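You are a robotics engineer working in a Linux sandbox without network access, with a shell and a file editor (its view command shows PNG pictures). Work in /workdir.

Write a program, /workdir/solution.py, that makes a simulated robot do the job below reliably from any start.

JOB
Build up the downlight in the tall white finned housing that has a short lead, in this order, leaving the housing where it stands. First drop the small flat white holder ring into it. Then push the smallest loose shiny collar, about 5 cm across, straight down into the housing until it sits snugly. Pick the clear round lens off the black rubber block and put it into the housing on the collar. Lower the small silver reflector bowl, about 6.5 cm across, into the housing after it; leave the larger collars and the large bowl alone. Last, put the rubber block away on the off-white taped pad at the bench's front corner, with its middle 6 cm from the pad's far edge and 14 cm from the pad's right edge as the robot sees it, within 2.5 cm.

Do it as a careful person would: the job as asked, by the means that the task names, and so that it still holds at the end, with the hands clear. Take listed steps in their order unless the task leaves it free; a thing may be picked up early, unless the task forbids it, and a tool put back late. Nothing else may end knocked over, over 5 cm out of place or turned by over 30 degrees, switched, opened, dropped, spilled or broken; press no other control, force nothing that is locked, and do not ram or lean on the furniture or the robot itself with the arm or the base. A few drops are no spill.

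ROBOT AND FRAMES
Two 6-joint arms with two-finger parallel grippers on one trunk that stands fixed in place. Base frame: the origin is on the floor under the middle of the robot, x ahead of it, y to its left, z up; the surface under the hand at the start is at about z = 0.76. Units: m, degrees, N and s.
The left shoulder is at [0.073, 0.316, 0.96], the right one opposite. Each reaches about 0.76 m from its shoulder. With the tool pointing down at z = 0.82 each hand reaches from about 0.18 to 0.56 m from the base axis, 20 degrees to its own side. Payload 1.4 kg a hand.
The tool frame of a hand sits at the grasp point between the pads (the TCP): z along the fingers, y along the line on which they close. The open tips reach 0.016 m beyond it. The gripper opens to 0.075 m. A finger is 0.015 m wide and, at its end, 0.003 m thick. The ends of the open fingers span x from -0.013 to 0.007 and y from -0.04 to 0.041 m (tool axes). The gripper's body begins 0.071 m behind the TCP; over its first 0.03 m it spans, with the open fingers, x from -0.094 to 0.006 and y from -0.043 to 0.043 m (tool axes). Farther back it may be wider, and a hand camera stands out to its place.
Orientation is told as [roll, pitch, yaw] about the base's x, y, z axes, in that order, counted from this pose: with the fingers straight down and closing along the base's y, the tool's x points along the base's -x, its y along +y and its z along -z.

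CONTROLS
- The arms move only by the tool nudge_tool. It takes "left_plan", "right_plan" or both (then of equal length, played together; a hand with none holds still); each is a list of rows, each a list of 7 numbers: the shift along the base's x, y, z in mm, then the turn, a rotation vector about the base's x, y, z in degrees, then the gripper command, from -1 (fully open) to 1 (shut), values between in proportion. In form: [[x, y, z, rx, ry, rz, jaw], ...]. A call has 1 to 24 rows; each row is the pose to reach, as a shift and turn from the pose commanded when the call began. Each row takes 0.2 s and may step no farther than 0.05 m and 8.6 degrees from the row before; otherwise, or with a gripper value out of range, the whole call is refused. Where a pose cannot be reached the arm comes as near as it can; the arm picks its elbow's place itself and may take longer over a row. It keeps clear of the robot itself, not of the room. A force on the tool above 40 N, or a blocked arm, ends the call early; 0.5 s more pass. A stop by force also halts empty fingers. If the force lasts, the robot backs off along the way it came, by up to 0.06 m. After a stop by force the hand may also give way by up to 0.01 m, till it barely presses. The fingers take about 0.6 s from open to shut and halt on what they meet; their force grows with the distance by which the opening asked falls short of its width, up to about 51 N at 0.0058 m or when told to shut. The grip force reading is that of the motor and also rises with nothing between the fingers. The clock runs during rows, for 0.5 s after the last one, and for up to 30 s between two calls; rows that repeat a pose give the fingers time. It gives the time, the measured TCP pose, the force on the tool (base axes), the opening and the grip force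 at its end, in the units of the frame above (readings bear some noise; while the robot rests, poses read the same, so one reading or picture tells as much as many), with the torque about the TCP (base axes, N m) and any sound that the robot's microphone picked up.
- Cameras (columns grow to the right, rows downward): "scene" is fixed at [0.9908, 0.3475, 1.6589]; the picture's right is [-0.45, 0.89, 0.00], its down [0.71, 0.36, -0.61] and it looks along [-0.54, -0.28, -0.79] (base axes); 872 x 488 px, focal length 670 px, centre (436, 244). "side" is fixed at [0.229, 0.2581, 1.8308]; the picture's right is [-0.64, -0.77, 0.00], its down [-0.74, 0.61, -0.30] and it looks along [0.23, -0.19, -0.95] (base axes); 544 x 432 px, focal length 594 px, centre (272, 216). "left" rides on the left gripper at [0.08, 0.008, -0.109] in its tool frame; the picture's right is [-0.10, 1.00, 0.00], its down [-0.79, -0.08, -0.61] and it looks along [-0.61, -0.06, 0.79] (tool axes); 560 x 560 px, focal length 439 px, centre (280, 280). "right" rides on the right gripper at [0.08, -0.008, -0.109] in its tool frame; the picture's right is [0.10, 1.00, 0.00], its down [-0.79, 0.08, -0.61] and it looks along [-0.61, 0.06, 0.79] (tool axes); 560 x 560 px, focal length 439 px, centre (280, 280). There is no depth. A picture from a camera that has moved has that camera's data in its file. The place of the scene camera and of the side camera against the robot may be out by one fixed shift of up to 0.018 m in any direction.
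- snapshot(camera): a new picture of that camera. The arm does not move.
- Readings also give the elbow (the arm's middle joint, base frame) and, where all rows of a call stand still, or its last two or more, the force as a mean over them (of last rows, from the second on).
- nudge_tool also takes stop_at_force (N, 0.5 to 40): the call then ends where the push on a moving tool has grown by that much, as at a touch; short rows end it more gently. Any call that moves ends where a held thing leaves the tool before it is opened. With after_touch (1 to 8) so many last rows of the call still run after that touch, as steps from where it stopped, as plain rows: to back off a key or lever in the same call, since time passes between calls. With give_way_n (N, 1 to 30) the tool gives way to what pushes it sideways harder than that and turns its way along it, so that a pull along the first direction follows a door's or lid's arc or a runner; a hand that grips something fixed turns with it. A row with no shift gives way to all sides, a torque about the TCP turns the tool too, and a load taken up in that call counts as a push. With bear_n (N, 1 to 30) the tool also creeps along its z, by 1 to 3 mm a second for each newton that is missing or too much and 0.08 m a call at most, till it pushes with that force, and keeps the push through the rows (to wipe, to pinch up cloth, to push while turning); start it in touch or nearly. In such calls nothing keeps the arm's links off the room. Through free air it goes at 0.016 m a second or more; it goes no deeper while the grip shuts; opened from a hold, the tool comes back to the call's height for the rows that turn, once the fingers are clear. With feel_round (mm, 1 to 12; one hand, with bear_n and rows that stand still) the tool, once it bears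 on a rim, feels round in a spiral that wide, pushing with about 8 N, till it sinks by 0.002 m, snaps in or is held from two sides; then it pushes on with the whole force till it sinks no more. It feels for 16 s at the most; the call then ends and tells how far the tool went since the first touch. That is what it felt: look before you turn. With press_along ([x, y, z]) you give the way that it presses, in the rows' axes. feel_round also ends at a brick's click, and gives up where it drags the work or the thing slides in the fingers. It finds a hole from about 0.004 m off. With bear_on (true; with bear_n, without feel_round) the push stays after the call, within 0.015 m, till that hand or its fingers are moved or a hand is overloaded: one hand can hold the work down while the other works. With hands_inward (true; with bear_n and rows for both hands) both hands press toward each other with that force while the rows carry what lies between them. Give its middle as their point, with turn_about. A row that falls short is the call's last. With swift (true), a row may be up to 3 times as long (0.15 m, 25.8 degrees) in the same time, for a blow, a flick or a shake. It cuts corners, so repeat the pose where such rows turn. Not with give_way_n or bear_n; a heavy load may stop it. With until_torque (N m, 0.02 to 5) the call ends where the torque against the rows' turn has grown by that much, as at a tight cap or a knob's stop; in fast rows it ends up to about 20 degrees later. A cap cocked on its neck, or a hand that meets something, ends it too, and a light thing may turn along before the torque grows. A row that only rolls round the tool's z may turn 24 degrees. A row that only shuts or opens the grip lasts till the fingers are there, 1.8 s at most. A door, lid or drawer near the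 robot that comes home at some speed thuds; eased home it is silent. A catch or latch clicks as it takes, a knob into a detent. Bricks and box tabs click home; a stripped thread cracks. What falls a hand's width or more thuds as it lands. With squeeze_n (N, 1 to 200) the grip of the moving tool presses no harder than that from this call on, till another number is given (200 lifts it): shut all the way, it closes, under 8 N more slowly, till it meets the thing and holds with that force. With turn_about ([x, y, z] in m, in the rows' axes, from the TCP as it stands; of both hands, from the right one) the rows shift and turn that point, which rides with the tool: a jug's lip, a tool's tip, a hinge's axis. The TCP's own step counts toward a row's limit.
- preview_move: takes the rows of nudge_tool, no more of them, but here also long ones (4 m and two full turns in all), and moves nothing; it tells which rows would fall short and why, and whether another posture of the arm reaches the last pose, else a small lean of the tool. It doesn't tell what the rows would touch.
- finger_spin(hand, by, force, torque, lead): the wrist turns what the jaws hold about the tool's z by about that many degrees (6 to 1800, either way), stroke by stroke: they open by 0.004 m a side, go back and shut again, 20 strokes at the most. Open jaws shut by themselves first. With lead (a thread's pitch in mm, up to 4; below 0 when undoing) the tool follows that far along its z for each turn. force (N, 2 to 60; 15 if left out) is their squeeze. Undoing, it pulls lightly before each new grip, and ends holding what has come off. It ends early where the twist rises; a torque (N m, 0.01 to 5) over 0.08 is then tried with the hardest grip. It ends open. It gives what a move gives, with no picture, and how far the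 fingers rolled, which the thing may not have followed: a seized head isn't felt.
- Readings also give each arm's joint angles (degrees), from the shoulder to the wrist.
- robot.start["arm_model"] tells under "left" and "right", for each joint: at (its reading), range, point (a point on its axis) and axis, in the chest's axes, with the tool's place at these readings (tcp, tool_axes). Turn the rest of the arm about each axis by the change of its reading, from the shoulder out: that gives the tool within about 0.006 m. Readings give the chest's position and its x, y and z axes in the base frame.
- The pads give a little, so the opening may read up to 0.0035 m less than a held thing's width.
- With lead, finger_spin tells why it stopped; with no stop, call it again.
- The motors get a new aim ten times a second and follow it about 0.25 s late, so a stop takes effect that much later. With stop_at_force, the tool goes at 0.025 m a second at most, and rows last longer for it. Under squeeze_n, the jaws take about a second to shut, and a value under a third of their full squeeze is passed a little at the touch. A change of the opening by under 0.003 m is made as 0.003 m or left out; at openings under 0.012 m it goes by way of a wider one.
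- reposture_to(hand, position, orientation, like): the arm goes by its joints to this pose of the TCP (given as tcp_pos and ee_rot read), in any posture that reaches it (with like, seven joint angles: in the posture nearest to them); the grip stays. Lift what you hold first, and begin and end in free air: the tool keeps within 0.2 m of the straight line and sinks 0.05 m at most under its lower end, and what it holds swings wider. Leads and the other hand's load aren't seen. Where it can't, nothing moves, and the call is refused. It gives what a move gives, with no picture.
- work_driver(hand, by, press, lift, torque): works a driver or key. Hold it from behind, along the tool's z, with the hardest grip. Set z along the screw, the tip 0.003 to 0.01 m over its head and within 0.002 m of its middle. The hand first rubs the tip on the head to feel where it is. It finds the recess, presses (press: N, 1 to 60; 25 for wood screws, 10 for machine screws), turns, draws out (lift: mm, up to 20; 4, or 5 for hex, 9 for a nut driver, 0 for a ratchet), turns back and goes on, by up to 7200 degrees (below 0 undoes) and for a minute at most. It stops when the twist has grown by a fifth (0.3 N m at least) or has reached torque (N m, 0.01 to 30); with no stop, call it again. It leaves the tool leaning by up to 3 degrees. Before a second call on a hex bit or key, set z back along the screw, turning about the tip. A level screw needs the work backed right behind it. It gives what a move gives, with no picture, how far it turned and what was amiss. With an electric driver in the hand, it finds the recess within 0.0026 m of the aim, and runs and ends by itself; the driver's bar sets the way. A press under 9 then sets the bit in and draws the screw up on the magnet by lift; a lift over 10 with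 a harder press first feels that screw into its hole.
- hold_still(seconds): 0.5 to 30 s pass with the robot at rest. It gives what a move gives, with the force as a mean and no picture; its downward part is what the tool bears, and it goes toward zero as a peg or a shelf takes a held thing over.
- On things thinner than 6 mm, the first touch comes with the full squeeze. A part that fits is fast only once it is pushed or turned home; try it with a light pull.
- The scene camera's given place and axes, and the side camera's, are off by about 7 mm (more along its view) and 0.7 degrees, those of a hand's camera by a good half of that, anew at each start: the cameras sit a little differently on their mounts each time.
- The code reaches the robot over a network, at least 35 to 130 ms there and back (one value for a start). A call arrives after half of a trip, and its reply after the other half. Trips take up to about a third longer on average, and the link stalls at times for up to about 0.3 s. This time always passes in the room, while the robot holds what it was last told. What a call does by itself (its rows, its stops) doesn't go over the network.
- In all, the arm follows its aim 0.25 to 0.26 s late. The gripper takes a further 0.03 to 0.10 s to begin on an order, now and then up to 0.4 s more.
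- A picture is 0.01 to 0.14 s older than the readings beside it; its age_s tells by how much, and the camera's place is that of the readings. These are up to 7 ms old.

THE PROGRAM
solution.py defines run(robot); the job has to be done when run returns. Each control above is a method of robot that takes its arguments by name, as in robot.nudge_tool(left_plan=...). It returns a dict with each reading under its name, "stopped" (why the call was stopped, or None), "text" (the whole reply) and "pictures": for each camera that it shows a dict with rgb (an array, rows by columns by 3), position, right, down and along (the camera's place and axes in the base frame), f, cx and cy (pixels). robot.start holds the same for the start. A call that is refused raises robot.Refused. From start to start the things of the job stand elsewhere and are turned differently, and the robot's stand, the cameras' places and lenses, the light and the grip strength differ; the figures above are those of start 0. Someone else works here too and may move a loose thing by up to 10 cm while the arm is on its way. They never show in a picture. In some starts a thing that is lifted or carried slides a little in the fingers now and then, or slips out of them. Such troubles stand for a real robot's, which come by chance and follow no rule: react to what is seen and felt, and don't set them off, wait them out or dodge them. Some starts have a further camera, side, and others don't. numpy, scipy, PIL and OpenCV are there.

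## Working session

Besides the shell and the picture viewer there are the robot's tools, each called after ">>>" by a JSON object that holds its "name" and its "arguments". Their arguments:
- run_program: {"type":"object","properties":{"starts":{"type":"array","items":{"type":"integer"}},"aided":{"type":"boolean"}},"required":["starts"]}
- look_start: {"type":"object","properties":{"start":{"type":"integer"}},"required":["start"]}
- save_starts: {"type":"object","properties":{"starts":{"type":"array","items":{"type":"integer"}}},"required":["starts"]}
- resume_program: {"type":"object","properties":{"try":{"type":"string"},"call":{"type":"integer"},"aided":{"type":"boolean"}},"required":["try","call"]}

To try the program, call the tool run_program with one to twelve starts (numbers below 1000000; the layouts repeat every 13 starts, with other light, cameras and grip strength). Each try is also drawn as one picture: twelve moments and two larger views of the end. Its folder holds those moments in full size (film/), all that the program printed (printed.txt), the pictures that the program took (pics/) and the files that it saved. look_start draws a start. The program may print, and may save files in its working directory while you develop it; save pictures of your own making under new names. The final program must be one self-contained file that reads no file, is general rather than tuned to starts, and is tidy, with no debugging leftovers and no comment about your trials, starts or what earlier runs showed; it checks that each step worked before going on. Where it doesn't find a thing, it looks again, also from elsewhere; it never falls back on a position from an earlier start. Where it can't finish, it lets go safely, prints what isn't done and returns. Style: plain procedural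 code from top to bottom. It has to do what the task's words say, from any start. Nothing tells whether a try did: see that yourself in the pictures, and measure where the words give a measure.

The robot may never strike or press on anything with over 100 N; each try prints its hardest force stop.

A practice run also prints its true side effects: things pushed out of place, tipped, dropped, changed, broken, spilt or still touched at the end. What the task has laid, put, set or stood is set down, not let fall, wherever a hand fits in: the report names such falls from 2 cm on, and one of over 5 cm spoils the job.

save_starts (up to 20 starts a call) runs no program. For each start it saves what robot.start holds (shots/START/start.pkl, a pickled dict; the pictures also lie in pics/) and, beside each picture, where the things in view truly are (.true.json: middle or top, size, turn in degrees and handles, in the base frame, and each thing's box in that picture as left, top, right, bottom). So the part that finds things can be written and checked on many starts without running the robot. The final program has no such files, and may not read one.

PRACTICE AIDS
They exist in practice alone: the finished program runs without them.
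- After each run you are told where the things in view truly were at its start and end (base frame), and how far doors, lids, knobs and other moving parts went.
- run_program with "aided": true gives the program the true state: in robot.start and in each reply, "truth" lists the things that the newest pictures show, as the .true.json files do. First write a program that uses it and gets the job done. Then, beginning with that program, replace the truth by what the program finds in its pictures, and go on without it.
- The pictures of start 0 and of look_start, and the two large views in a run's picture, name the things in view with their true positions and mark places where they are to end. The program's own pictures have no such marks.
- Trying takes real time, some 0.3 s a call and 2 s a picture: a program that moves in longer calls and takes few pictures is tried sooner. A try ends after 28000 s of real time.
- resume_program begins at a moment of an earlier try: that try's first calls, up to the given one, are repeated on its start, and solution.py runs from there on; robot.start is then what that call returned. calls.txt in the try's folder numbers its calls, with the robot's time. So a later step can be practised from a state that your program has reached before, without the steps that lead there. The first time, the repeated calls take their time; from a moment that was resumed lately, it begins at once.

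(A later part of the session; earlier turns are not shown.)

>>> {"name": "run_program", "arguments": {"starts": [1034,1035,1036,1037,1038,1039,1040,1041,1042,1043,1044,1045]}}

```text
start 1034: the program ran to its end; ended at 237 s after 246 calls; force stops 0; side effects: none; picture: runs/103_start1034/film.png
truly, at the start (base frame, m): holder ring middle [0.6, 0.202, 0.762], turned -92.0 degrees; downlight housing middle [0.597, 0.033, 0.794], turned 115.0 degrees; reflector collar middle [0.41, -0.01, 0.774], turned -90.0 degrees; first housing mouth top [0.597, 0.033, 0.775], turned 123.0 degrees; lens middle [0.39, 0.09, 0.785], turned -90.0 degrees; reflector middle [0.43, 0.19, 0.776], turned -90.0 degrees; rubber block middle [0.39, 0.09, 0.772], turned -90.0 degrees; taped work pad top [0.384, -0.232, 0.762], turned -90.0 degrees; right torque collar middle [0.375, -0.355, 0.971], turned to 60.0 degrees (shut 0.0, open 200.0); electric screwdriver middle [0.376, -0.355, 1.085], turned -60.0 degrees; right driver bit middle [0.374, -0.355, 0.917], turned to -0.0 degrees (shut 0.0, open 360.0); tissue paper middle [0.36, 0.306, 0.762], its own corners [[0.351, 0.303, 0.764], [0.356, 0.297, 0.76], [0.369, 0.308, 0.76], [0.363, 0.315, 0.76]], 100% lying open; right start lever middle [0.388, -0.376, 1.057], turned to -0.0 degrees (shut 0.0, open 4.0); tissue paper middle [0.314, -0.265, 0.762], its own corners [[0.274, -0.246, 0.762], [0.295, -0.305, 0.762], [0.353, -0.283, 0.762], [0.332, -0.225, 0.762]], 100% lying open; small downlight housing middle [0.541, -0.219, 0.783], turned -90.0 degrees; screw middle [0.578, -0.137, 0.762], turned -64.0 degrees
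truly, at the end (base frame, m): holder ring middle [0.6, 0.032, 0.778], turned -88.0 degrees; downlight housing middle [0.597, 0.033, 0.794], turned 116.0 degrees; reflector collar middle [0.601, 0.031, 0.79], turned -115.0 degrees; first housing mouth top [0.597, 0.033, 0.775], turned 124.0 degrees; lens middle [0.6, 0.033, 0.805], turned -100.0 degrees; reflector middle [0.597, 0.033, 0.812], turned -96.0 degrees; rubber block middle [0.446, -0.237, 0.774], turned -83.0 degrees; taped work pad top [0.384, -0.232, 0.762], turned -90.0 degrees; electric screwdriver middle [0.376, -0.355, 1.085], turned -60.0 degrees; right torque collar middle [0.375, -0.355, 0.971], turned to 60.0 degrees (shut 0.0, open 200.0); right start lever middle [0.388, -0.376, 1.057], turned to -0.0 degrees (shut 0.0, open 4.0); right driver bit middle [0.374, -0.355, 0.917], turned to -0.0 degrees (shut 0.0, open 360.0); tissue paper middle [0.314, -0.265, 0.762], its own corners [[0.274, -0.246, 0.762], [0.295, -0.305, 0.762], [0.353, -0.283, 0.762], [0.332, -0.225, 0.762]], 100% lying open; tissue paper middle [0.36, 0.306, 0.762], its own corners [[0.351, 0.303, 0.764], [0.356, 0.297, 0.76], [0.369, 0.308, 0.76], [0.363, 0.315, 0.76]], 100% lying open
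truly, parts that move: right torque collar turns from 0 (shut) to 200 (open) degrees: 60 at the start, 60 to 60 on the way, 60 at the end; right driver bit turns from 0 (shut) to 360 (open) degrees: -0 at the start, -0 to -0 on the way, -0 at the end; right start lever turns from 0 (shut) to 4 (open) degrees: -0 at the start, -0 to -0 on the way, -0 at the end; first housing right screw turns from 1800 (shut) to 0 (open) degrees: -0 at the start, -0 to -0 on the way, -0 at the end
done

start 1035: the program ran to its end; ended at 196 s after 230 calls; force stops 0; side effects: none; picture: runs/103_start1035/film.png
truly, at the start (base frame, m): holder ring middle [0.593, 0.202, 0.762], turned 20.0 degrees; downlight housing middle [0.572, 0.058, 0.794], turned 121.0 degrees; reflector collar middle [0.41, -0.01, 0.774], turned -90.0 degrees; first housing mouth top [0.572, 0.058, 0.775], turned 129.0 degrees; lens middle [0.39, 0.09, 0.785], turned -90.0 degrees; reflector middle [0.43, 0.19, 0.776], turned -90.0 degrees; rubber block middle [0.39, 0.09, 0.772], turned -90.0 degrees; taped work pad top [0.384, -0.232, 0.762], turned -90.0 degrees; right torque collar middle [0.375, -0.355, 0.971], turned to 60.0 degrees (shut 0.0, open 200.0); electric screwdriver middle [0.376, -0.355, 1.085], turned -60.0 degrees; right driver bit middle [0.374, -0.355, 0.917], turned to -0.0 degrees (shut 0.0, open 360.0); tissue paper middle [0.314, -0.265, 0.762], its own corners [[0.274, -0.246, 0.762], [0.295, -0.305, 0.762], [0.353, -0.283, 0.762], [0.332, -0.225, 0.762]], 100% lying open; tissue paper middle [0.36, 0.306, 0.762], its own corners [[0.351, 0.303, 0.764], [0.356, 0.297, 0.76], [0.369, 0.308, 0.76], [0.363, 0.315, 0.76]], 100% lying open; large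 reflector collar middle [0.418, 0.652, 0.78], turned -22.0 degrees; small downlight housing middle [0.541, -0.219, 0.783], turned -90.0 degrees; large reflector collar middle [0.562, 0.533, 0.78], turned -28.0 degrees
truly, at the end (base frame, m): holder ring middle [0.574, 0.057, 0.778], turned 12.0 degrees; downlight housing middle [0.572, 0.058, 0.794], turned 121.0 degrees; reflector collar middle [0.573, 0.057, 0.79], turned -115.0 degrees; first housing mouth top [0.572, 0.058, 0.775], turned 129.0 degrees; lens middle [0.571, 0.058, 0.805], turned -116.0 degrees; reflector middle [0.572, 0.058, 0.812], turned -99.0 degrees; rubber block middle [0.454, -0.242, 0.774], turned -82.0 degrees; taped work pad top [0.384, -0.232, 0.762], turned -90.0 degrees; electric screwdriver middle [0.376, -0.355, 1.085], turned -60.0 degrees; right torque collar middle [0.375, -0.355, 0.971], turned to 60.0 degrees (shut 0.0, open 200.0); right driver bit middle [0.374, -0.355, 0.917], turned to -0.0 degrees (shut 0.0, open 360.0); tissue paper middle [0.314, -0.265, 0.762], its own corners [[0.274, -0.246, 0.762], [0.295, -0.305, 0.762], [0.353, -0.283, 0.762], [0.332, -0.225, 0.762]], 100% lying open; tissue paper middle [0.36, 0.306, 0.762], its own corners [[0.351, 0.303, 0.764], [0.356, 0.297, 0.76], [0.369, 0.308, 0.76], [0.363, 0.315, 0.76]], 100% lying open
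truly, parts that move: right torque collar turns from 0 (shut) to 200 (open) degrees: 60 at the start, 60 to 60 on the way, 60 at the end; right driver bit turns from 0 (shut) to 360 (open) degrees: -0 at the start, -0 to -0 on the way, -0 at the end
done

start 1036: the program ran to its end; ended at 233 s after 262 calls; force stops 0; side effects: none; picture: runs/103_start1036/film.png
truly, at the start (base frame, m): holder ring middle [0.62, 0.364, 0.762], turned 21.0 degrees; downlight housing middle [0.62, 0.203, 0.794], turned -34.0 degrees; reflector collar middle [0.41, 0.09, 0.774], turned -90.0 degrees; first housing mouth top [0.62, 0.203, 0.775], turned -26.0 degrees; lens middle [0.39, 0.19, 0.785], turned -90.0 degrees; reflector middle [0.43, 0.29, 0.776], turned -90.0 degrees; rubber block middle [0.39, 0.19, 0.772], turned -90.0 degrees; taped work pad top [0.384, -0.132, 0.762], turned -90.0 degrees; right driver bit middle [0.375, -0.255, 0.917], turned to -0.0 degrees (shut 0.0, open 360.0); right torque collar middle [0.375, -0.255, 0.971], turned to 60.0 degrees (shut 0.0, open 200.0); tape roll middle [0.499, -0.318, 0.786], turned -90.0 degrees; LED test bulb middle [0.417, -0.451, 0.69], turned 0.0 degrees; right start lever middle [0.388, -0.276, 1.057], turned to -0.0 degrees (shut 0.0, open 4.0); rail light plug middle [0.554, -0.461, 0.701], turned 180.0 degrees; electric screwdriver middle [0.376, -0.255, 1.085], turned -60.0 degrees; tissue paper middle [0.314, -0.165, 0.762], its own corners [[0.274, -0.146, 0.762], [0.295, -0.205, 0.762], [0.353, -0.183, 0.762], [0.332, -0.125, 0.762]], 100% lying open
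truly, at the end (base frame, m): holder ring middle [0.617, 0.203, 0.778], turned -1.0 degrees; downlight housing middle [0.619, 0.203, 0.794], turned -34.0 degrees; reflector collar middle [0.617, 0.204, 0.79], turned -102.0 degrees; first housing mouth top [0.619, 0.203, 0.775], turned -26.0 degrees; reflector middle [0.619, 0.202, 0.812], turned -96.0 degrees; rubber block middle [0.458, -0.147, 0.774], turned -139.0 degrees; taped work pad top [0.384, -0.132, 0.762], turned -90.0 degrees; right driver bit middle [0.375, -0.255, 0.917], turned to -0.0 degrees (shut 0.0, open 360.0); right torque collar middle [0.375, -0.255, 0.971], turned to 60.0 degrees (shut 0.0, open 200.0); tape roll middle [0.499, -0.318, 0.786], turned -90.0 degrees; LED test bulb middle [0.417, -0.451, 0.69], turned 0.0 degrees; right start lever middle [0.388, -0.276, 1.057], turned to -0.0 degrees (shut 0.0, open 4.0); rail light plug middle [0.554, -0.461, 0.701], turned 180.0 degrees; electric screwdriver middle [0.376, -0.255, 1.085], turned -60.0 degrees; tissue paper middle [0.314, -0.165, 0.762], its own corners [[0.274, -0.146, 0.762], [0.295, -0.205, 0.762], [0.353, -0.183, 0.762], [0.332, -0.125, 0.762]], 100% lying open; right direction switch middle [0.354, -0.268, 1.143], slid to -0.0 (shut 0.0, open 0.01)
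truly, parts that move: right driver bit turns from 0 (shut) to 360 (open) degrees: -0 at the start, -0 to -0 on the way, -0 at the end; right torque collar turns from 0 (shut) to 200 (open) degrees: 60 at the start, 60 to 60 on the way, 60 at the end; right start lever turns from 0 (shut) to 4 (open) degrees: -0 at the start, -0 to -0 on the way, -0 at the end; first housing left screw turns from 1800 (shut) to 0 (open) degrees: -0 at the start, -0 to -0 on the way, -0 at the end; right direction switch slides from 0 (shut) to 10 (open) mm: -0 at the start, -0 to -0 on the way, -0 at the end
reflector: the reflector is not to be seen under the hand
done

start 1037: the program ran to its end; ended at 230 s after 241 calls; force stops 0; side effects: none; picture: runs/103_start1037/film.png
truly, at the start (base frame, m): holder ring middle [0.58, 0.275, 0.762], turned 167.0 degrees; downlight housing middle [0.516, 0.05, 0.794], turned 4.0 degrees; reflector collar middle [0.41, -0.01, 0.774], turned -90.0 degrees; first housing mouth top [0.516, 0.05, 0.775], turned 12.0 degrees; lens middle [0.39, 0.09, 0.785], turned -90.0 degrees; reflector middle [0.43, 0.19, 0.776], turned -90.0 degrees; rubber block middle [0.39, 0.09, 0.772], turned -90.0 degrees; taped work pad top [0.384, -0.232, 0.762], turned -90.0 degrees; right torque collar middle [0.375, -0.355, 0.971], turned to 60.0 degrees (shut 0.0, open 200.0); electric screwdriver middle [0.376, -0.355, 1.085], turned -60.0 degrees; right driver bit middle [0.374, -0.355, 0.917], turned to -0.0 degrees (shut 0.0, open 360.0); tissue paper middle [0.314, -0.265, 0.762], its own corners [[0.274, -0.246, 0.762], [0.295, -0.305, 0.762], [0.353, -0.283, 0.762], [0.332, -0.225, 0.762]], 100% lying open; right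 start lever middle [0.388, -0.376, 1.057], turned to -0.0 degrees (shut 0.0, open 4.0); tissue paper middle [0.36, 0.306, 0.762], its own corners [[0.351, 0.303, 0.764], [0.356, 0.297, 0.76], [0.369, 0.308, 0.76], [0.363, 0.315, 0.76]], 100% lying open; large reflector collar middle [0.418, 0.652, 0.78], turned -22.0 degrees; lead connector middle [0.502, -0.036, 0.763], turned -27.0 degrees
truly, at the end (base frame, m): holder ring middle [0.515, 0.05, 0.778], turned 140.0 degrees; downlight housing middle [0.516, 0.05, 0.794], turned 4.0 degrees; reflector collar middle [0.516, 0.05, 0.79], turned -117.0 degrees; first housing mouth top [0.516, 0.05, 0.775], turned 12.0 degrees; lens middle [0.515, 0.05, 0.805], turned -117.0 degrees; reflector middle [0.515, 0.051, 0.812], turned -101.0 degrees; rubber block middle [0.45, -0.253, 0.774], turned -86.0 degrees; taped work pad top [0.384, -0.232, 0.762], turned -90.0 degrees; electric screwdriver middle [0.376, -0.355, 1.085], turned -60.0 degrees; right start lever middle [0.388, -0.376, 1.057], turned to -0.0 degrees (shut 0.0, open 4.0); right torque collar middle [0.375, -0.355, 0.971], turned to 60.0 degrees (shut 0.0, open 200.0); right driver bit middle [0.374, -0.355, 0.917], turned to -0.0 degrees (shut 0.0, open 360.0); tissue paper middle [0.314, -0.265, 0.762], its own corners [[0.274, -0.246, 0.762], [0.295, -0.305, 0.762], [0.353, -0.283, 0.762], [0.332, -0.225, 0.762]], 100% lying open; tissue paper middle [0.36, 0.306, 0.762], its own corners [[0.351, 0.303, 0.764], [0.356, 0.297, 0.76], [0.369, 0.308, 0.76], [0.363, 0.315, 0.76]], 100% lying open
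truly, parts that move: right torque collar turns from 0 (shut) to 200 (open) degrees: 60 at the start, 60 to 60 on the way, 60 at the end; right driver bit turns from 0 (shut) to 360 (open) degrees: -0 at the start, -0 to -0 on the way, -0 at the end; right start lever turns from 0 (shut) to 4 (open) degrees: -0 at the start, -0 to -0 on the way, -0 at the end; first housing left screw turns from 1800 (shut) to 0 (open) degrees: -0 at the start, -0 to -0 on the way, -0 at the end
done

start 1038: the program ran to its end; ended at 204 s after 234 calls; force stops 0; side effects: none; picture: runs/103_start1038/film.png
truly, at the start (base frame, m): holder ring middle [0.493, 0.3, 0.762], turned -178.0 degrees; downlight housing middle [0.543, 0.145, 0.794], turned 35.0 degrees; reflector collar middle [0.36, 0.04, 0.774], turned -90.0 degrees; first housing mouth top [0.543, 0.145, 0.775], turned 43.0 degrees; lens middle [0.34, 0.14, 0.785], turned -90.0 degrees; reflector middle [0.38, 0.24, 0.776], turned -90.0 degrees; rubber block middle [0.34, 0.14, 0.772], turned -90.0 degrees; taped work pad top [0.334, -0.182, 0.762], turned -90.0 degrees; right driver bit middle [0.325, -0.305, 0.917], turned to -0.0 degrees (shut 0.0, open 360.0); tape roll middle [0.449, -0.368, 0.786], turned -90.0 degrees; right torque collar middle [0.325, -0.305, 0.971], turned to 60.0 degrees (shut 0.0, open 200.0); right start lever middle [0.338, -0.326, 1.057], turned to -0.0 degrees (shut 0.0, open 4.0); LED test bulb middle [0.367, -0.501, 0.69], turned 0.0 degrees; rail light plug middle [0.504, -0.511, 0.701], turned 180.0 degrees; electric screwdriver middle [0.326, -0.305, 1.085], turned -60.0 degrees; tissue paper middle [0.264, -0.215, 0.762], its own corners [[0.224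, -0.196, 0.762], [0.245, -0.255, 0.762], [0.303, -0.233, 0.762], [0.282, -0.175, 0.762]], 100% lying open
truly, at the end (base frame, m): holder ring middle [0.543, 0.145, 0.778], turned 163.0 degrees; downlight housing middle [0.543, 0.145, 0.794], turned 35.0 degrees; reflector collar middle [0.543, 0.145, 0.79], turned -110.0 degrees; first housing mouth top [0.543, 0.145, 0.775], turned 43.0 degrees; lens middle [0.546, 0.145, 0.805], turned -107.0 degrees; reflector middle [0.543, 0.145, 0.812], turned -96.0 degrees; rubber block middle [0.411, -0.191, 0.774], turned -145.0 degrees; taped work pad top [0.334, -0.182, 0.762], turned -90.0 degrees; right driver bit middle [0.325, -0.305, 0.917], turned to -0.0 degrees (shut 0.0, open 360.0); tape roll middle [0.449, -0.368, 0.786], turned -90.0 degrees; right torque collar middle [0.325, -0.305, 0.971], turned to 60.0 degrees (shut 0.0, open 200.0); right start lever middle [0.338, -0.326, 1.057], turned to -0.0 degrees (shut 0.0, open 4.0); LED test bulb middle [0.367, -0.501, 0.69], turned 0.0 degrees; rail light plug middle [0.504, -0.511, 0.701], turned 180.0 degrees; electric screwdriver middle [0.326, -0.305, 1.085], turned -60.0 degrees; tissue paper middle [0.264, -0.215, 0.762], its own corners [[0.224, -0.196, 0.762], [0.245, -0.255, 0.762], [0.303, -0.233, 0.762], [0.282, -0.175, 0.762]], 100% lying open
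truly, parts that move: right driver bit turns from 0 (shut) to 360 (open) degrees: -0 at the start, -0 to -0 on the way, -0 at the end; right torque collar turns from 0 (shut) to 200 (open) degrees: 60 at the start, 60 to 60 on the way, 60 at the end; right start lever turns from 0 (shut) to 4 (open) degrees: -0 at the start, -0 to -0 on the way, -0 at the end
done

start 1039: the program ran to its end; ended at 289 s after 304 calls; force stops 0; side effects: none; picture: runs/103_start1039/film.png
truly, at the start (base frame, m): holder ring middle [0.437, 0.376, 0.762], turned 149.0 degrees; downlight housing middle [0.575, 0.148, 0.794], turned 71.0 degrees; reflector collar middle [0.41, 0.09, 0.774], turned -90.0 degrees; first housing mouth top [0.575, 0.148, 0.775], turned 79.0 degrees; lens middle [0.39, 0.19, 0.785], turned -90.0 degrees; reflector middle [0.43, 0.29, 0.776], turned -90.0 degrees; rubber block middle [0.39, 0.19, 0.772], turned -90.0 degrees; taped work pad top [0.384, -0.132, 0.762], turned -90.0 degrees; right driver bit middle [0.375, -0.255, 0.917], turned to -0.0 degrees (shut 0.0, open 360.0); right torque collar middle [0.375, -0.255, 0.971], turned to 60.0 degrees (shut 0.0, open 200.0); tape roll middle [0.499, -0.318, 0.786], turned -90.0 degrees; LED test bulb middle [0.417, -0.451, 0.69], turned 0.0 degrees; right start lever middle [0.388, -0.276, 1.057], turned to -0.0 degrees (shut 0.0, open 4.0); rail light plug middle [0.554, -0.461, 0.701], turned 180.0 degrees; electric screwdriver middle [0.376, -0.255, 1.085], turned -60.0 degrees; tissue paper middle [0.314, -0.165, 0.762], its own corners [[0.274, -0.146, 0.762], [0.295, -0.205, 0.762], [0.353, -0.183, 0.762], [0.332, -0.125, 0.762]], 100% lying open
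truly, at the end (base frame, m): downlight housing middle [0.575, 0.148, 0.794], turned 71.0 degrees; reflector collar middle [0.577, 0.147, 0.79], turned -103.0 degrees; first housing mouth top [0.575, 0.148, 0.775], turned 79.0 degrees; lens middle [0.578, 0.147, 0.805], turned -90.0 degrees; reflector middle [0.575, 0.148, 0.812], turned -96.0 degrees; rubber block middle [0.452, -0.157, 0.774], turned -136.0 degrees; taped work pad top [0.384, -0.132, 0.762], turned -90.0 degrees; right driver bit middle [0.375, -0.255, 0.917], turned to -0.0 degrees (shut 0.0, open 360.0); right torque collar middle [0.375, -0.255, 0.971], turned to 60.0 degrees (shut 0.0, open 200.0); tape roll middle [0.499, -0.318, 0.786], turned -90.0 degrees; LED test bulb middle [0.417, -0.451, 0.69], turned 0.0 degrees; right start lever middle [0.388, -0.276, 1.057], turned to -0.0 degrees (shut 0.0, open 4.0); rail light plug middle [0.554, -0.461, 0.701], turned 180.0 degrees; electric screwdriver middle [0.376, -0.255, 1.085], turned -60.0 degrees; tissue paper middle [0.314, -0.165, 0.762], its own corners [[0.274, -0.146, 0.762], [0.295, -0.205, 0.762], [0.353, -0.183, 0.762], [0.332, -0.125, 0.762]], 100% lying open; test lamp switch middle [0.61, -0.469, 0.703], turned to -11.0 degrees (shut -11.0, open 11.0)
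truly, parts that move: right driver bit turns from 0 (shut) to 360 (open) degrees: -0 at the start, -0 to -0 on the way, -0 at the end; right torque collar turns from 0 (shut) to 200 (open) degrees: 60 at the start, 60 to 60 on the way, 60 at the end; right start lever turns from 0 (shut) to 4 (open) degrees: -0 at the start, -0 to -0 on the way, -0 at the end; test lamp switch turns from -11 (shut) to 11 (open) degrees: -11 at the start, -11 to -11 on the way, -11 at the end
ring: stopped (left hand): the held thing left the tool; the commanded pose is now the measured one
block: stopped (left hand): the held thing left the tool; the commanded pose is now the measured one
done

start 1040: the program ran to its end; ended at 239 s after 263 calls; force stops 0; side effects: none; picture: runs/103_start1040/film.png
truly, at the start (base frame, m): holder ring middle [0.568, 0.358, 0.762], turned 149.0 degrees; downlight housing middle [0.655, 0.204, 0.794], turned -23.0 degrees; reflector collar middle [0.46, 0.14, 0.774], turned -90.0 degrees; first housing mouth top [0.655, 0.204, 0.775], turned -15.0 degrees; lens middle [0.44, 0.24, 0.785], turned -90.0 degrees; reflector middle [0.48, 0.34, 0.776], turned -90.0 degrees; rubber block middle [0.44, 0.24, 0.772], turned -90.0 degrees; taped work pad top [0.434, -0.082, 0.762], turned -90.0 degrees; right driver bit middle [0.425, -0.205, 0.917], turned to -0.0 degrees (shut 0.0, open 360.0); right torque collar middle [0.425, -0.205, 0.971], turned to 60.0 degrees (shut 0.0, open 200.0); tape roll middle [0.549, -0.268, 0.786], turned -90.0 degrees; tissue paper middle [0.364, -0.115, 0.762], its own corners [[0.324, -0.096, 0.762], [0.345, -0.155, 0.762], [0.403, -0.133, 0.762], [0.382, -0.075, 0.762]], 100%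 lying open; LED test bulb middle [0.467, -0.401, 0.69], turned 0.0 degrees; electric screwdriver middle [0.426, -0.205, 1.085], turned -60.0 degrees; small downlight housing middle [0.591, -0.069, 0.783], turned -90.0 degrees; tissue paper middle [0.41, 0.456, 0.762], its own corners [[0.401, 0.453, 0.764], [0.406, 0.447, 0.76], [0.419, 0.459, 0.76], [0.413, 0.465, 0.76]], 100% lying open
truly, at the end (base frame, m): downlight housing middle [0.653, 0.204, 0.794], turned -19.0 degrees; reflector collar middle [0.657, 0.205, 0.791], turned -93.0 degrees; first housing mouth top [0.653, 0.204, 0.775], turned -11.0 degrees; lens middle [0.655, 0.204, 0.807], turned -95.0 degrees; reflector middle [0.653, 0.204, 0.812], turned -105.0 degrees; rubber block middle [0.5, -0.091, 0.774], turned -131.0 degrees; taped work pad top [0.434, -0.082, 0.762], turned -90.0 degrees; right driver bit middle [0.425, -0.205, 0.917], turned to -0.0 degrees (shut 0.0, open 360.0); right torque collar middle [0.425, -0.205, 0.971], turned to 60.0 degrees (shut 0.0, open 200.0); tape roll middle [0.549, -0.268, 0.786], turned -90.0 degrees; tissue paper middle [0.364, -0.115, 0.762], its own corners [[0.324, -0.096, 0.762], [0.345, -0.155, 0.762], [0.403, -0.133, 0.762], [0.382, -0.075, 0.762]], 100% lying open; LED test bulb middle [0.467, -0.401, 0.69], turned 0.0 degrees; electric screwdriver middle [0.426, -0.205, 1.085], turned -60.0 degrees; small downlight housing middle [0.591, -0.069, 0.783], turned -90.0 degrees; test lamp switch middle [0.66, -0.419, 0.703], turned to -11.0 degrees (shut -11.0, open 11.0); screwdriver mains switch middle [0.68, -0.419, 0.701], turned to 11.0 degrees (shut -11.0, open 11.0)
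truly, parts that move: right driver bit turns from 0 (shut) to 360 (open) degrees: -0 at the start, -0 to -0 on the way, -0 at the end; right torque collar turns from 0 (shut) to 200 (open) degrees: 60 at the start, 60 to 60 on the way, 60 at the end; test lamp switch turns from -11 (shut) to 11 (open) degrees: -11 at the start, -11 to -11 on the way, -11 at the end; first housing left screw turns from 1800 (shut) to 0 (open) degrees: -0 at the start, -0 to -0 on the way, -0 at the end; screwdriver mains switch turns from -11 (shut) to 11 (open) degrees: 11 at the start, 11 to 11 on the way, 11 at the end
done

start 1041: the program ran to its end; ended at 231 s after 252 calls; force stops 0; side effects: none; picture: runs/103_start1041/film.png
truly, at the start (base frame, m): holder ring middle [0.569, 0.35, 0.762], turned 107.0 degrees; downlight housing middle [0.547, 0.088, 0.794], turned -76.0 degrees; reflector collar middle [0.36, 0.04, 0.774], turned -90.0 degrees; first housing mouth top [0.547, 0.088, 0.775], turned -68.0 degrees; lens middle [0.34, 0.14, 0.785], turned -90.0 degrees; reflector middle [0.38, 0.24, 0.776], turned -90.0 degrees; rubber block middle [0.34, 0.14, 0.772], turned -90.0 degrees; taped work pad top [0.334, -0.182, 0.762], turned -90.0 degrees; right torque collar middle [0.325, -0.305, 0.971], turned to 60.0 degrees (shut 0.0, open 200.0); electric screwdriver middle [0.326, -0.305, 1.085], turned -60.0 degrees; right driver bit middle [0.324, -0.305, 0.917], turned to -0.0 degrees (shut 0.0, open 360.0); right start lever middle [0.338, -0.326, 1.057], turned to -0.0 degrees (shut 0.0, open 4.0); tissue paper middle [0.264, -0.215, 0.762], its own corners [[0.224, -0.196, 0.762], [0.245, -0.255, 0.762], [0.303, -0.233, 0.762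], [0.282, -0.175, 0.762]], 100% lying open; tissue paper middle [0.31, 0.356, 0.762], its own corners [[0.301, 0.353, 0.764], [0.306, 0.347, 0.76], [0.319, 0.358, 0.76], [0.313, 0.365, 0.76]], 100% lying open; small downlight housing middle [0.491, -0.169, 0.783], turned -90.0 degrees; lead connector middle [0.46, 0.086, 0.763], turned -106.0 degrees
truly, at the end (base frame, m): downlight housing middle [0.547, 0.088, 0.794], turned -76.0 degrees; reflector collar middle [0.548, 0.087, 0.79], turned -117.0 degrees; first housing mouth top [0.547, 0.088, 0.775], turned -68.0 degrees; lens middle [0.548, 0.088, 0.805], turned -113.0 degrees; reflector middle [0.547, 0.088, 0.812], turned -102.0 degrees; rubber block middle [0.405, -0.194, 0.774], turned -146.0 degrees; taped work pad top [0.334, -0.182, 0.762], turned -90.0 degrees; electric screwdriver middle [0.326, -0.305, 1.085], turned -60.0 degrees; right start lever middle [0.338, -0.326, 1.057], turned to -0.0 degrees (shut 0.0, open 4.0); right torque collar middle [0.325, -0.305, 0.971], turned to 60.0 degrees (shut 0.0, open 200.0); right driver bit middle [0.324, -0.305, 0.917], turned to -0.0 degrees (shut 0.0, open 360.0); tissue paper middle [0.264, -0.215, 0.762], its own corners [[0.224, -0.196, 0.762], [0.245, -0.255, 0.762], [0.303, -0.233, 0.762], [0.282, -0.175, 0.762]], 100% lying open; tissue paper middle [0.31, 0.356, 0.762], its own corners [[0.301, 0.353, 0.764], [0.306, 0.347, 0.76], [0.319, 0.358, 0.76], [0.313, 0.365, 0.76]], 100% lying open; small downlight housing middle [0.491, -0.169, 0.783], turned -90.0 degrees; tape roll middle [0.449, -0.369, 0.786], turned -90.0 degrees
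truly, parts that move: right torque collar turns from 0 (shut) to 200 (open) degrees: 60 at the start, 60 to 60 on the way, 60 at the end; right driver bit turns from 0 (shut) to 360 (open) degrees: -0 at the start, -0 to -0 on the way, -0 at the end; right start lever turns from 0 (shut) to 4 (open) degrees: -0 at the start, -0 to -0 on the way, -0 at the end
ring: stopped (left hand): the held thing left the tool; the commanded pose is now the measured one
done

start 1042: the program ran to its end; ended at 243 s after 278 calls; force stops 0; side effects: none; picture: runs/103_start1042/film.png
truly, at the start (base frame, m): holder ring middle [0.56, 0.179, 0.762], turned 91.0 degrees; downlight housing middle [0.489, 0.065, 0.794], turned -85.0 degrees; reflector collar middle [0.36, 0.04, 0.774], turned -90.0 degrees; first housing mouth top [0.489, 0.065, 0.775], turned -77.0 degrees; lens middle [0.34, 0.14, 0.785], turned -90.0 degrees; reflector middle [0.38, 0.24, 0.776], turned -90.0 degrees; rubber block middle [0.34, 0.14, 0.772], turned -90.0 degrees; taped work pad top [0.334, -0.182, 0.762], turned -90.0 degrees; right torque collar middle [0.325, -0.305, 0.971], turned to 60.0 degrees (shut 0.0, open 200.0); electric screwdriver middle [0.326, -0.305, 1.085], turned -60.0 degrees; right driver bit middle [0.324, -0.305, 0.917], turned to -0.0 degrees (shut 0.0, open 360.0); right start lever middle [0.338, -0.326, 1.057], turned to -0.0 degrees (shut 0.0, open 4.0); lead connector middle [0.403, 0.077, 0.763], turned -115.0 degrees; tissue paper middle [0.264, -0.215, 0.762], its own corners [[0.224, -0.196, 0.762], [0.245, -0.255, 0.762], [0.303, -0.233, 0.762], [0.282, -0.175, 0.762]], 100% lying open; tissue paper middle [0.31, 0.356, 0.762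], its own corners [[0.301, 0.353, 0.764], [0.306, 0.347, 0.76], [0.319, 0.358, 0.76], [0.313, 0.365, 0.76]], 100% lying open; downlight lead middle [0.439, 0.063, 0.764]
truly, at the end (base frame, m): holder ring middle [0.49, 0.065, 0.778], turned 96.0 degrees; downlight housing middle [0.489, 0.065, 0.794], turned -85.0 degrees; reflector collar middle [0.49, 0.064, 0.79], turned -117.0 degrees; first housing mouth top [0.489, 0.065, 0.775], turned -77.0 degrees; lens middle [0.491, 0.064, 0.805], turned -117.0 degrees; reflector middle [0.489, 0.065, 0.812], turned -108.0 degrees; rubber block middle [0.406, -0.198, 0.774], turned -145.0 degrees; taped work pad top [0.334, -0.182, 0.762], turned -90.0 degrees; electric screwdriver middle [0.326, -0.305, 1.085], turned -60.0 degrees; right start lever middle [0.338, -0.326, 1.057], turned to -0.0 degrees (shut 0.0, open 4.0); right torque collar middle [0.325, -0.305, 0.971], turned to 60.0 degrees (shut 0.0, open 200.0); right driver bit middle [0.324, -0.305, 0.917], turned to -0.0 degrees (shut 0.0, open 360.0); tissue paper middle [0.264, -0.215, 0.762], its own corners [[0.224, -0.196, 0.762], [0.245, -0.255, 0.762], [0.303, -0.233, 0.762], [0.282, -0.175, 0.762]], 100% lying open; tissue paper middle [0.31, 0.356, 0.762], its own corners [[0.301, 0.353, 0.764], [0.306, 0.347, 0.76], [0.319, 0.358, 0.76], [0.313, 0.365, 0.76]], 100% lying open; small downlight housing middle [0.491, -0.169, 0.783], turned -90.0 degrees
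truly, parts that move: right torque collar turns from 0 (shut) to 200 (open) degrees: 60 at the start, 60 to 60 on the way, 60 at the end; right driver bit turns from 0 (shut) to 360 (open) degrees: -0 at the start, -0 to -0 on the way, -0 at the end; right start lever turns from 0 (shut) to 4 (open) degrees: -0 at the start, -0 to -0 on the way, -0 at the end
collar: the collar sits badly in the fingers
done

start 1043: the program ran to its end; ended at 215 s after 238 calls; force stops 0; side effects: none; picture: runs/103_start1043/film.png
truly, at the start (base frame, m): holder ring middle [0.587, 0.343, 0.762], turned 147.0 degrees; downlight housing middle [0.467, 0.103, 0.794], turned -89.0 degrees; reflector collar middle [0.36, 0.04, 0.774], turned -90.0 degrees; first housing mouth top [0.467, 0.103, 0.775], turned -81.0 degrees; reflector middle [0.38, 0.24, 0.776], turned -90.0 degrees; rubber block middle [0.34, 0.14, 0.772], turned -90.0 degrees; taped work pad top [0.334, -0.182, 0.762], turned -90.0 degrees; right driver bit middle [0.325, -0.305, 0.917], turned to -0.0 degrees (shut 0.0, open 360.0); tape roll middle [0.449, -0.368, 0.786], turned -90.0 degrees; right torque collar middle [0.325, -0.305, 0.971], turned to 60.0 degrees (shut 0.0, open 200.0); LED test bulb middle [0.367, -0.501, 0.69], turned 0.0 degrees; electric screwdriver middle [0.326, -0.305, 1.085], turned -60.0 degrees; rail light plug middle [0.504, -0.511, 0.701], turned 180.0 degrees; tissue paper middle [0.264, -0.215, 0.762], its own corners [[0.224, -0.196, 0.762], [0.245, -0.255, 0.762], [0.303, -0.233, 0.762], [0.282, -0.175, 0.762]], 100% lying open; test lamp switch middle [0.56, -0.519, 0.703], turned to -11.0 degrees (shut -11.0, open 11.0); right direction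 switch middle [0.304, -0.318, 1.143], slid to -0.0 (shut 0.0, open 0.01)
truly, at the end (base frame, m): holder ring middle [0.466, 0.103, 0.778], turned 115.0 degrees; downlight housing middle [0.467, 0.103, 0.794], turned -88.0 degrees; reflector collar middle [0.467, 0.104, 0.79], turned -120.0 degrees; first housing mouth top [0.467, 0.103, 0.775], turned -80.0 degrees; reflector middle [0.466, 0.104, 0.811], turned -106.0 degrees; rubber block middle [0.411, -0.197, 0.774], turned -149.0 degrees; taped work pad top [0.334, -0.182, 0.762], turned -90.0 degrees; right driver bit middle [0.325, -0.305, 0.917], turned to -0.0 degrees (shut 0.0, open 360.0); tape roll middle [0.449, -0.368, 0.786], turned -90.0 degrees; right torque collar middle [0.325, -0.305, 0.971], turned to 60.0 degrees (shut 0.0, open 200.0); LED test bulb middle [0.367, -0.501, 0.69], turned 0.0 degrees; electric screwdriver middle [0.326, -0.305, 1.085], turned -60.0 degrees; rail light plug middle [0.504, -0.511, 0.701], turned 180.0 degrees; tissue paper middle [0.264, -0.215, 0.762], its own corners [[0.224, -0.196, 0.762], [0.245, -0.255, 0.762], [0.303, -0.233, 0.762], [0.282, -0.175, 0.762]], 100% lying open; test lamp switch middle [0.56, -0.519, 0.703], turned to -11.0 degrees (shut -11.0, open 11.0); small downlight housing middle [0.491, -0.169, 0.783], turned -90.0 degrees
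truly, parts that move: right driver bit turns from 0 (shut) to 360 (open) degrees: -0 at the start, -0 to -0 on the way, -0 at the end; right torque collar turns from 0 (shut) to 200 (open) degrees: 60 at the start, 60 to 60 on the way, 60 at the end; test lamp switch turns from -11 (shut) to 11 (open) degrees: -11 at the start, -11 to -11 on the way, -11 at the end; right direction switch slides from 0 (shut) to 10 (open) mm: -0 at the start, -0 to -0 on the way, -0 at the end
done

start 1044: the program ran to its end; ended at 226 s after 249 calls; force stops 0; side effects: none; picture: runs/103_start1044/film.png
truly, at the start (base frame, m): holder ring middle [0.552, 0.354, 0.762], turned -3.0 degrees; downlight housing middle [0.626, 0.158, 0.794], turned -125.0 degrees; reflector collar middle [0.41, 0.04, 0.774], turned -90.0 degrees; first housing mouth top [0.626, 0.158, 0.775], turned -117.0 degrees; lens middle [0.39, 0.14, 0.785], turned -90.0 degrees; reflector middle [0.43, 0.24, 0.776], turned -90.0 degrees; rubber block middle [0.39, 0.14, 0.772], turned -90.0 degrees; taped work pad top [0.384, -0.182, 0.762], turned -90.0 degrees; right driver bit middle [0.375, -0.305, 0.917], turned to -0.0 degrees (shut 0.0, open 360.0); right torque collar middle [0.375, -0.305, 0.971], turned to 60.0 degrees (shut 0.0, open 200.0); tape roll middle [0.499, -0.368, 0.786], turned -90.0 degrees; right start lever middle [0.388, -0.326, 1.057], turned to -0.0 degrees (shut 0.0, open 4.0); LED test bulb middle [0.417, -0.501, 0.69], turned 0.0 degrees; tissue paper middle [0.314, -0.215, 0.762], its own corners [[0.274, -0.196, 0.762], [0.295, -0.255, 0.762], [0.353, -0.233, 0.762], [0.332, -0.175, 0.762]], 100% lying open; electric screwdriver middle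 [0.376, -0.305, 1.085], turned -60.0 degrees; rail light plug middle [0.554, -0.511, 0.701], turned 180.0 degrees
truly, at the end (base frame, m): holder ring middle [0.625, 0.158, 0.778], turned -26.0 degrees; downlight housing middle [0.626, 0.158, 0.794], turned -125.0 degrees; reflector collar middle [0.625, 0.159, 0.79], turned -107.0 degrees; first housing mouth top [0.626, 0.158, 0.775], turned -117.0 degrees; lens middle [0.623, 0.159, 0.805], turned -56.0 degrees; reflector middle [0.626, 0.158, 0.811], turned -95.0 degrees; rubber block middle [0.458, -0.197, 0.774], turned -144.0 degrees; taped work pad top [0.384, -0.182, 0.762], turned -90.0 degrees; right driver bit middle [0.375, -0.305, 0.917], turned to -0.0 degrees (shut 0.0, open 360.0); right torque collar middle [0.375, -0.305, 0.971], turned to 60.0 degrees (shut 0.0, open 200.0); tape roll middle [0.499, -0.368, 0.786], turned -90.0 degrees; right start lever middle [0.388, -0.326, 1.057], turned to -0.0 degrees (shut 0.0, open 4.0); LED test bulb middle [0.417, -0.501, 0.69], turned 0.0 degrees; tissue paper middle [0.314, -0.215, 0.762], its own corners [[0.274, -0.196, 0.762], [0.295, -0.255, 0.762], [0.353, -0.233, 0.762], [0.332, -0.175, 0.762]], 100% lying open; electric screwdriver middle [0.376, -0.305, 1.085], turned -60.0 degrees; rail light plug middle [0.554, -0.511, 0.701], turned 180.0 degrees
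truly, parts that move: right driver bit turns from 0 (shut) to 360 (open) degrees: -0 at the start, -0 to -0 on the way, -0 at the end; right torque collar turns from 0 (shut) to 200 (open) degrees: 60 at the start, 60 to 60 on the way, 60 at the end; right start lever turns from 0 (shut) to 4 (open) degrees: -0 at the start, -0 to -0 on the way, -0 at the end
lens: stopped (left hand): the held thing left the tool; the commanded pose is now the measured one
done

start 1045: the program ran to its end; ended at 260 s after 269 calls; force stops 0; side effects: none; picture: runs/103_start1045/film.png
truly, at the start (base frame, m): holder ring middle [0.516, 0.435, 0.762], turned -82.0 degrees; downlight housing middle [0.598, 0.131, 0.794], turned -64.0 degrees; reflector collar middle [0.41, 0.09, 0.774], turned -90.0 degrees; first housing mouth top [0.598, 0.131, 0.775], turned -56.0 degrees; reflector middle [0.43, 0.29, 0.776], turned -90.0 degrees; rubber block middle [0.39, 0.19, 0.772], turned -90.0 degrees; taped work pad top [0.384, -0.132, 0.762], turned -90.0 degrees; right driver bit middle [0.375, -0.255, 0.917], turned to -0.0 degrees (shut 0.0, open 360.0); right torque collar middle [0.375, -0.255, 0.971], turned to 60.0 degrees (shut 0.0, open 200.0); tape roll middle [0.499, -0.318, 0.786], turned -90.0 degrees; LED test bulb middle [0.417, -0.451, 0.69], turned 0.0 degrees; right start lever middle [0.388, -0.276, 1.057], turned to -0.0 degrees (shut 0.0, open 4.0); rail light plug middle [0.554, -0.461, 0.701], turned 180.0 degrees; electric screwdriver middle [0.376, -0.255, 1.085], turned -60.0 degrees; tissue paper middle [0.314, -0.165, 0.762], its own corners [[0.274, -0.146, 0.762], [0.295, -0.205, 0.762], [0.353, -0.183, 0.762], [0.332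, -0.125, 0.762]], 100% lying open; test lamp switch middle [0.61, -0.469, 0.703], turned to -11.0 degrees (shut -11.0, open 11.0)
truly, at the end (base frame, m): holder ring middle [0.601, 0.13, 0.778], turned -132.0 degrees; downlight housing middle [0.599, 0.13, 0.794], turned -66.0 degrees; reflector collar middle [0.601, 0.131, 0.79], turned -108.0 degrees; first housing mouth top [0.599, 0.13, 0.775], turned -58.0 degrees; lens middle [0.601, 0.13, 0.805], turned -108.0 degrees; reflector middle [0.599, 0.13, 0.812], turned -107.0 degrees; rubber block middle [0.457, -0.15, 0.774], turned -137.0 degrees; taped work pad top [0.384, -0.132, 0.762], turned -90.0 degrees; right driver bit middle [0.375, -0.255, 0.917], turned to -0.0 degrees (shut 0.0, open 360.0); right torque collar middle [0.375, -0.255, 0.971], turned to 60.0 degrees (shut 0.0, open 200.0); tape roll middle [0.499, -0.318, 0.786], turned -90.0 degrees; LED test bulb middle [0.417, -0.451, 0.69], turned 0.0 degrees; right start lever middle [0.388, -0.276, 1.057], turned to -0.0 degrees (shut 0.0, open 4.0); rail light plug middle [0.554, -0.461, 0.701], turned 180.0 degrees; electric screwdriver middle [0.376, -0.255, 1.085], turned -60.0 degrees; tissue paper middle [0.314, -0.165, 0.762], its own corners [[0.274, -0.146, 0.762], [0.295, -0.205, 0.762], [0.353, -0.183, 0.762], [0.332, -0.125, 0.762]], 100% lying open
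truly, parts that move: right driver bit turns from 0 (shut) to 360 (open) degrees: -0 at the start, -0 to -0 on the way, -0 at the end; right torque collar turns from 0 (shut) to 200 (open) degrees: 60 at the start, 60 to 60 on the way, 60 at the end; right start lever turns from 0 (shut) to 4 (open) degrees: -0 at the start, -0 to -0 on the way, -0 at the end; test lamp switch turns from -11 (shut) to 11 (open) degrees: -11 at the start, -11 to -11 on the way, -11 at the end
ring: stopped (left hand): the held thing left the tool; the commanded pose is now the measured one
done
```

```bash
cd /workdir; cat dev/ins.py; ls runs/103_start1040 runs/103_start1040/pics | head -100 | tr '\n' ' '; cmp solution.py dev/final_v13.py && echo same
```

```text
# ins.py run start hx hy : crops of the pictures that look down into the housing
import sys,glob,json,cv2,numpy as np
rows=[]
for spec in sys.argv[1:]:
    run,start,hx,hy=spec.split(',')
    H=np.array([float(hx),float(hy),0.81]); ims=[]
    for j in sorted(glob.glob(f'/workdir/runs/{int(run):03d}_start{start}/pics/*_left.json')):
        c=json.load(open(j)); A=np.array([c['right'],c['down'],c['along']],float); P=np.array(c['position'])
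        l=A@(H-P)
        if l[2]<0.03 or np.hypot(*(H-P)[:2])>0.085 or P[2]<0.99: continue
        u=np.array([c['cx'],c['cy']])+c['f']*l[:2]/l[2]
        im=cv2.imread(j[:-5]+'.png'); half=0.055*c['f']/l[2]; K=125/half
        im=cv2.warpAffine(im,np.array([[K,0,K*(half-u[0])],[0,K,K*(half-u[1])]]),(250,250),flags=cv2.INTER_CUBIC)
        cv2.putText(im,start+' '+j.split('/')[-1][:3],(4,14),0,.45,(0,255,255),1); ims.append(im)
    rows.append(ims)
n=max(map(len,rows))
cv2.imwrite('/tmp/m.png',np.vstack([np.hstack(r+[np.zeros((250,250,3),'u1')]*(n-len(r))) for r in rows]))
print([len(r) for r in rows])
runs/103_start1040: calls.txt film film.png pics printed.txt solution.py  runs/103_start1040/pics: 000_left.json 000_left.png 000_right.json 000_right.png 000_scene.json 000_scene.png 000_side.json 000_side.png 001_scene.json 001_scene.png 002_side.json 002_side.png 008_left.json 008_left.png 009_left.json 009_left.png 010_scene.json 010_scene.png 011_side.json 011_side.png 012_scene.json 012_scene.png 013_side.json 013_side.png 015_left.json 015_left.png 020_left.json 020_left.png 022_left.json 022_left.png 027_left.json 027_left.png 034_left.json 034_left.png 036_left.json 036_left.png 039_left.json 039_left.png 042_left.json 042_left.png 050_left.json 050_left.png 051_scene.json 051_scene.png 052_side.json 052_side.png 056_left.json 056_left.png 061_left.json 061_left.png 066_left.json 066_left.png 069_left.json 069_left.png 074_left.json 074_left.png 081_left.json 081_left.png 083_left.json 083_left.png 086_left.json 086_left.png 088_left.json 088_left.png 090_left.json 090_left.png 093_left.json 093_left.png 095_left.json 095_left.png 097_left.json 097_left.png 099_left.json 099_left.png 101_left.json 101_left.png 108_left.json 108_left.png 113_left.json 113_left.png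 115_left.json 115_left.png 127_left.json 127_left.png 128_scene.json 128_scene.png 129_side.json 129_side.png 132_left.json 132_left.png 135_left.json same
```

```bash
cd /workdir; python3 dev/ins.py 103,1036,0.62,0.203 103,1039,0.575,0.148 103,1040,0.655,0.204 103,1041,0.547,0.088 103,1043,0.467,0.103
```

```text
[6, 7, 5, 6, 5]
```

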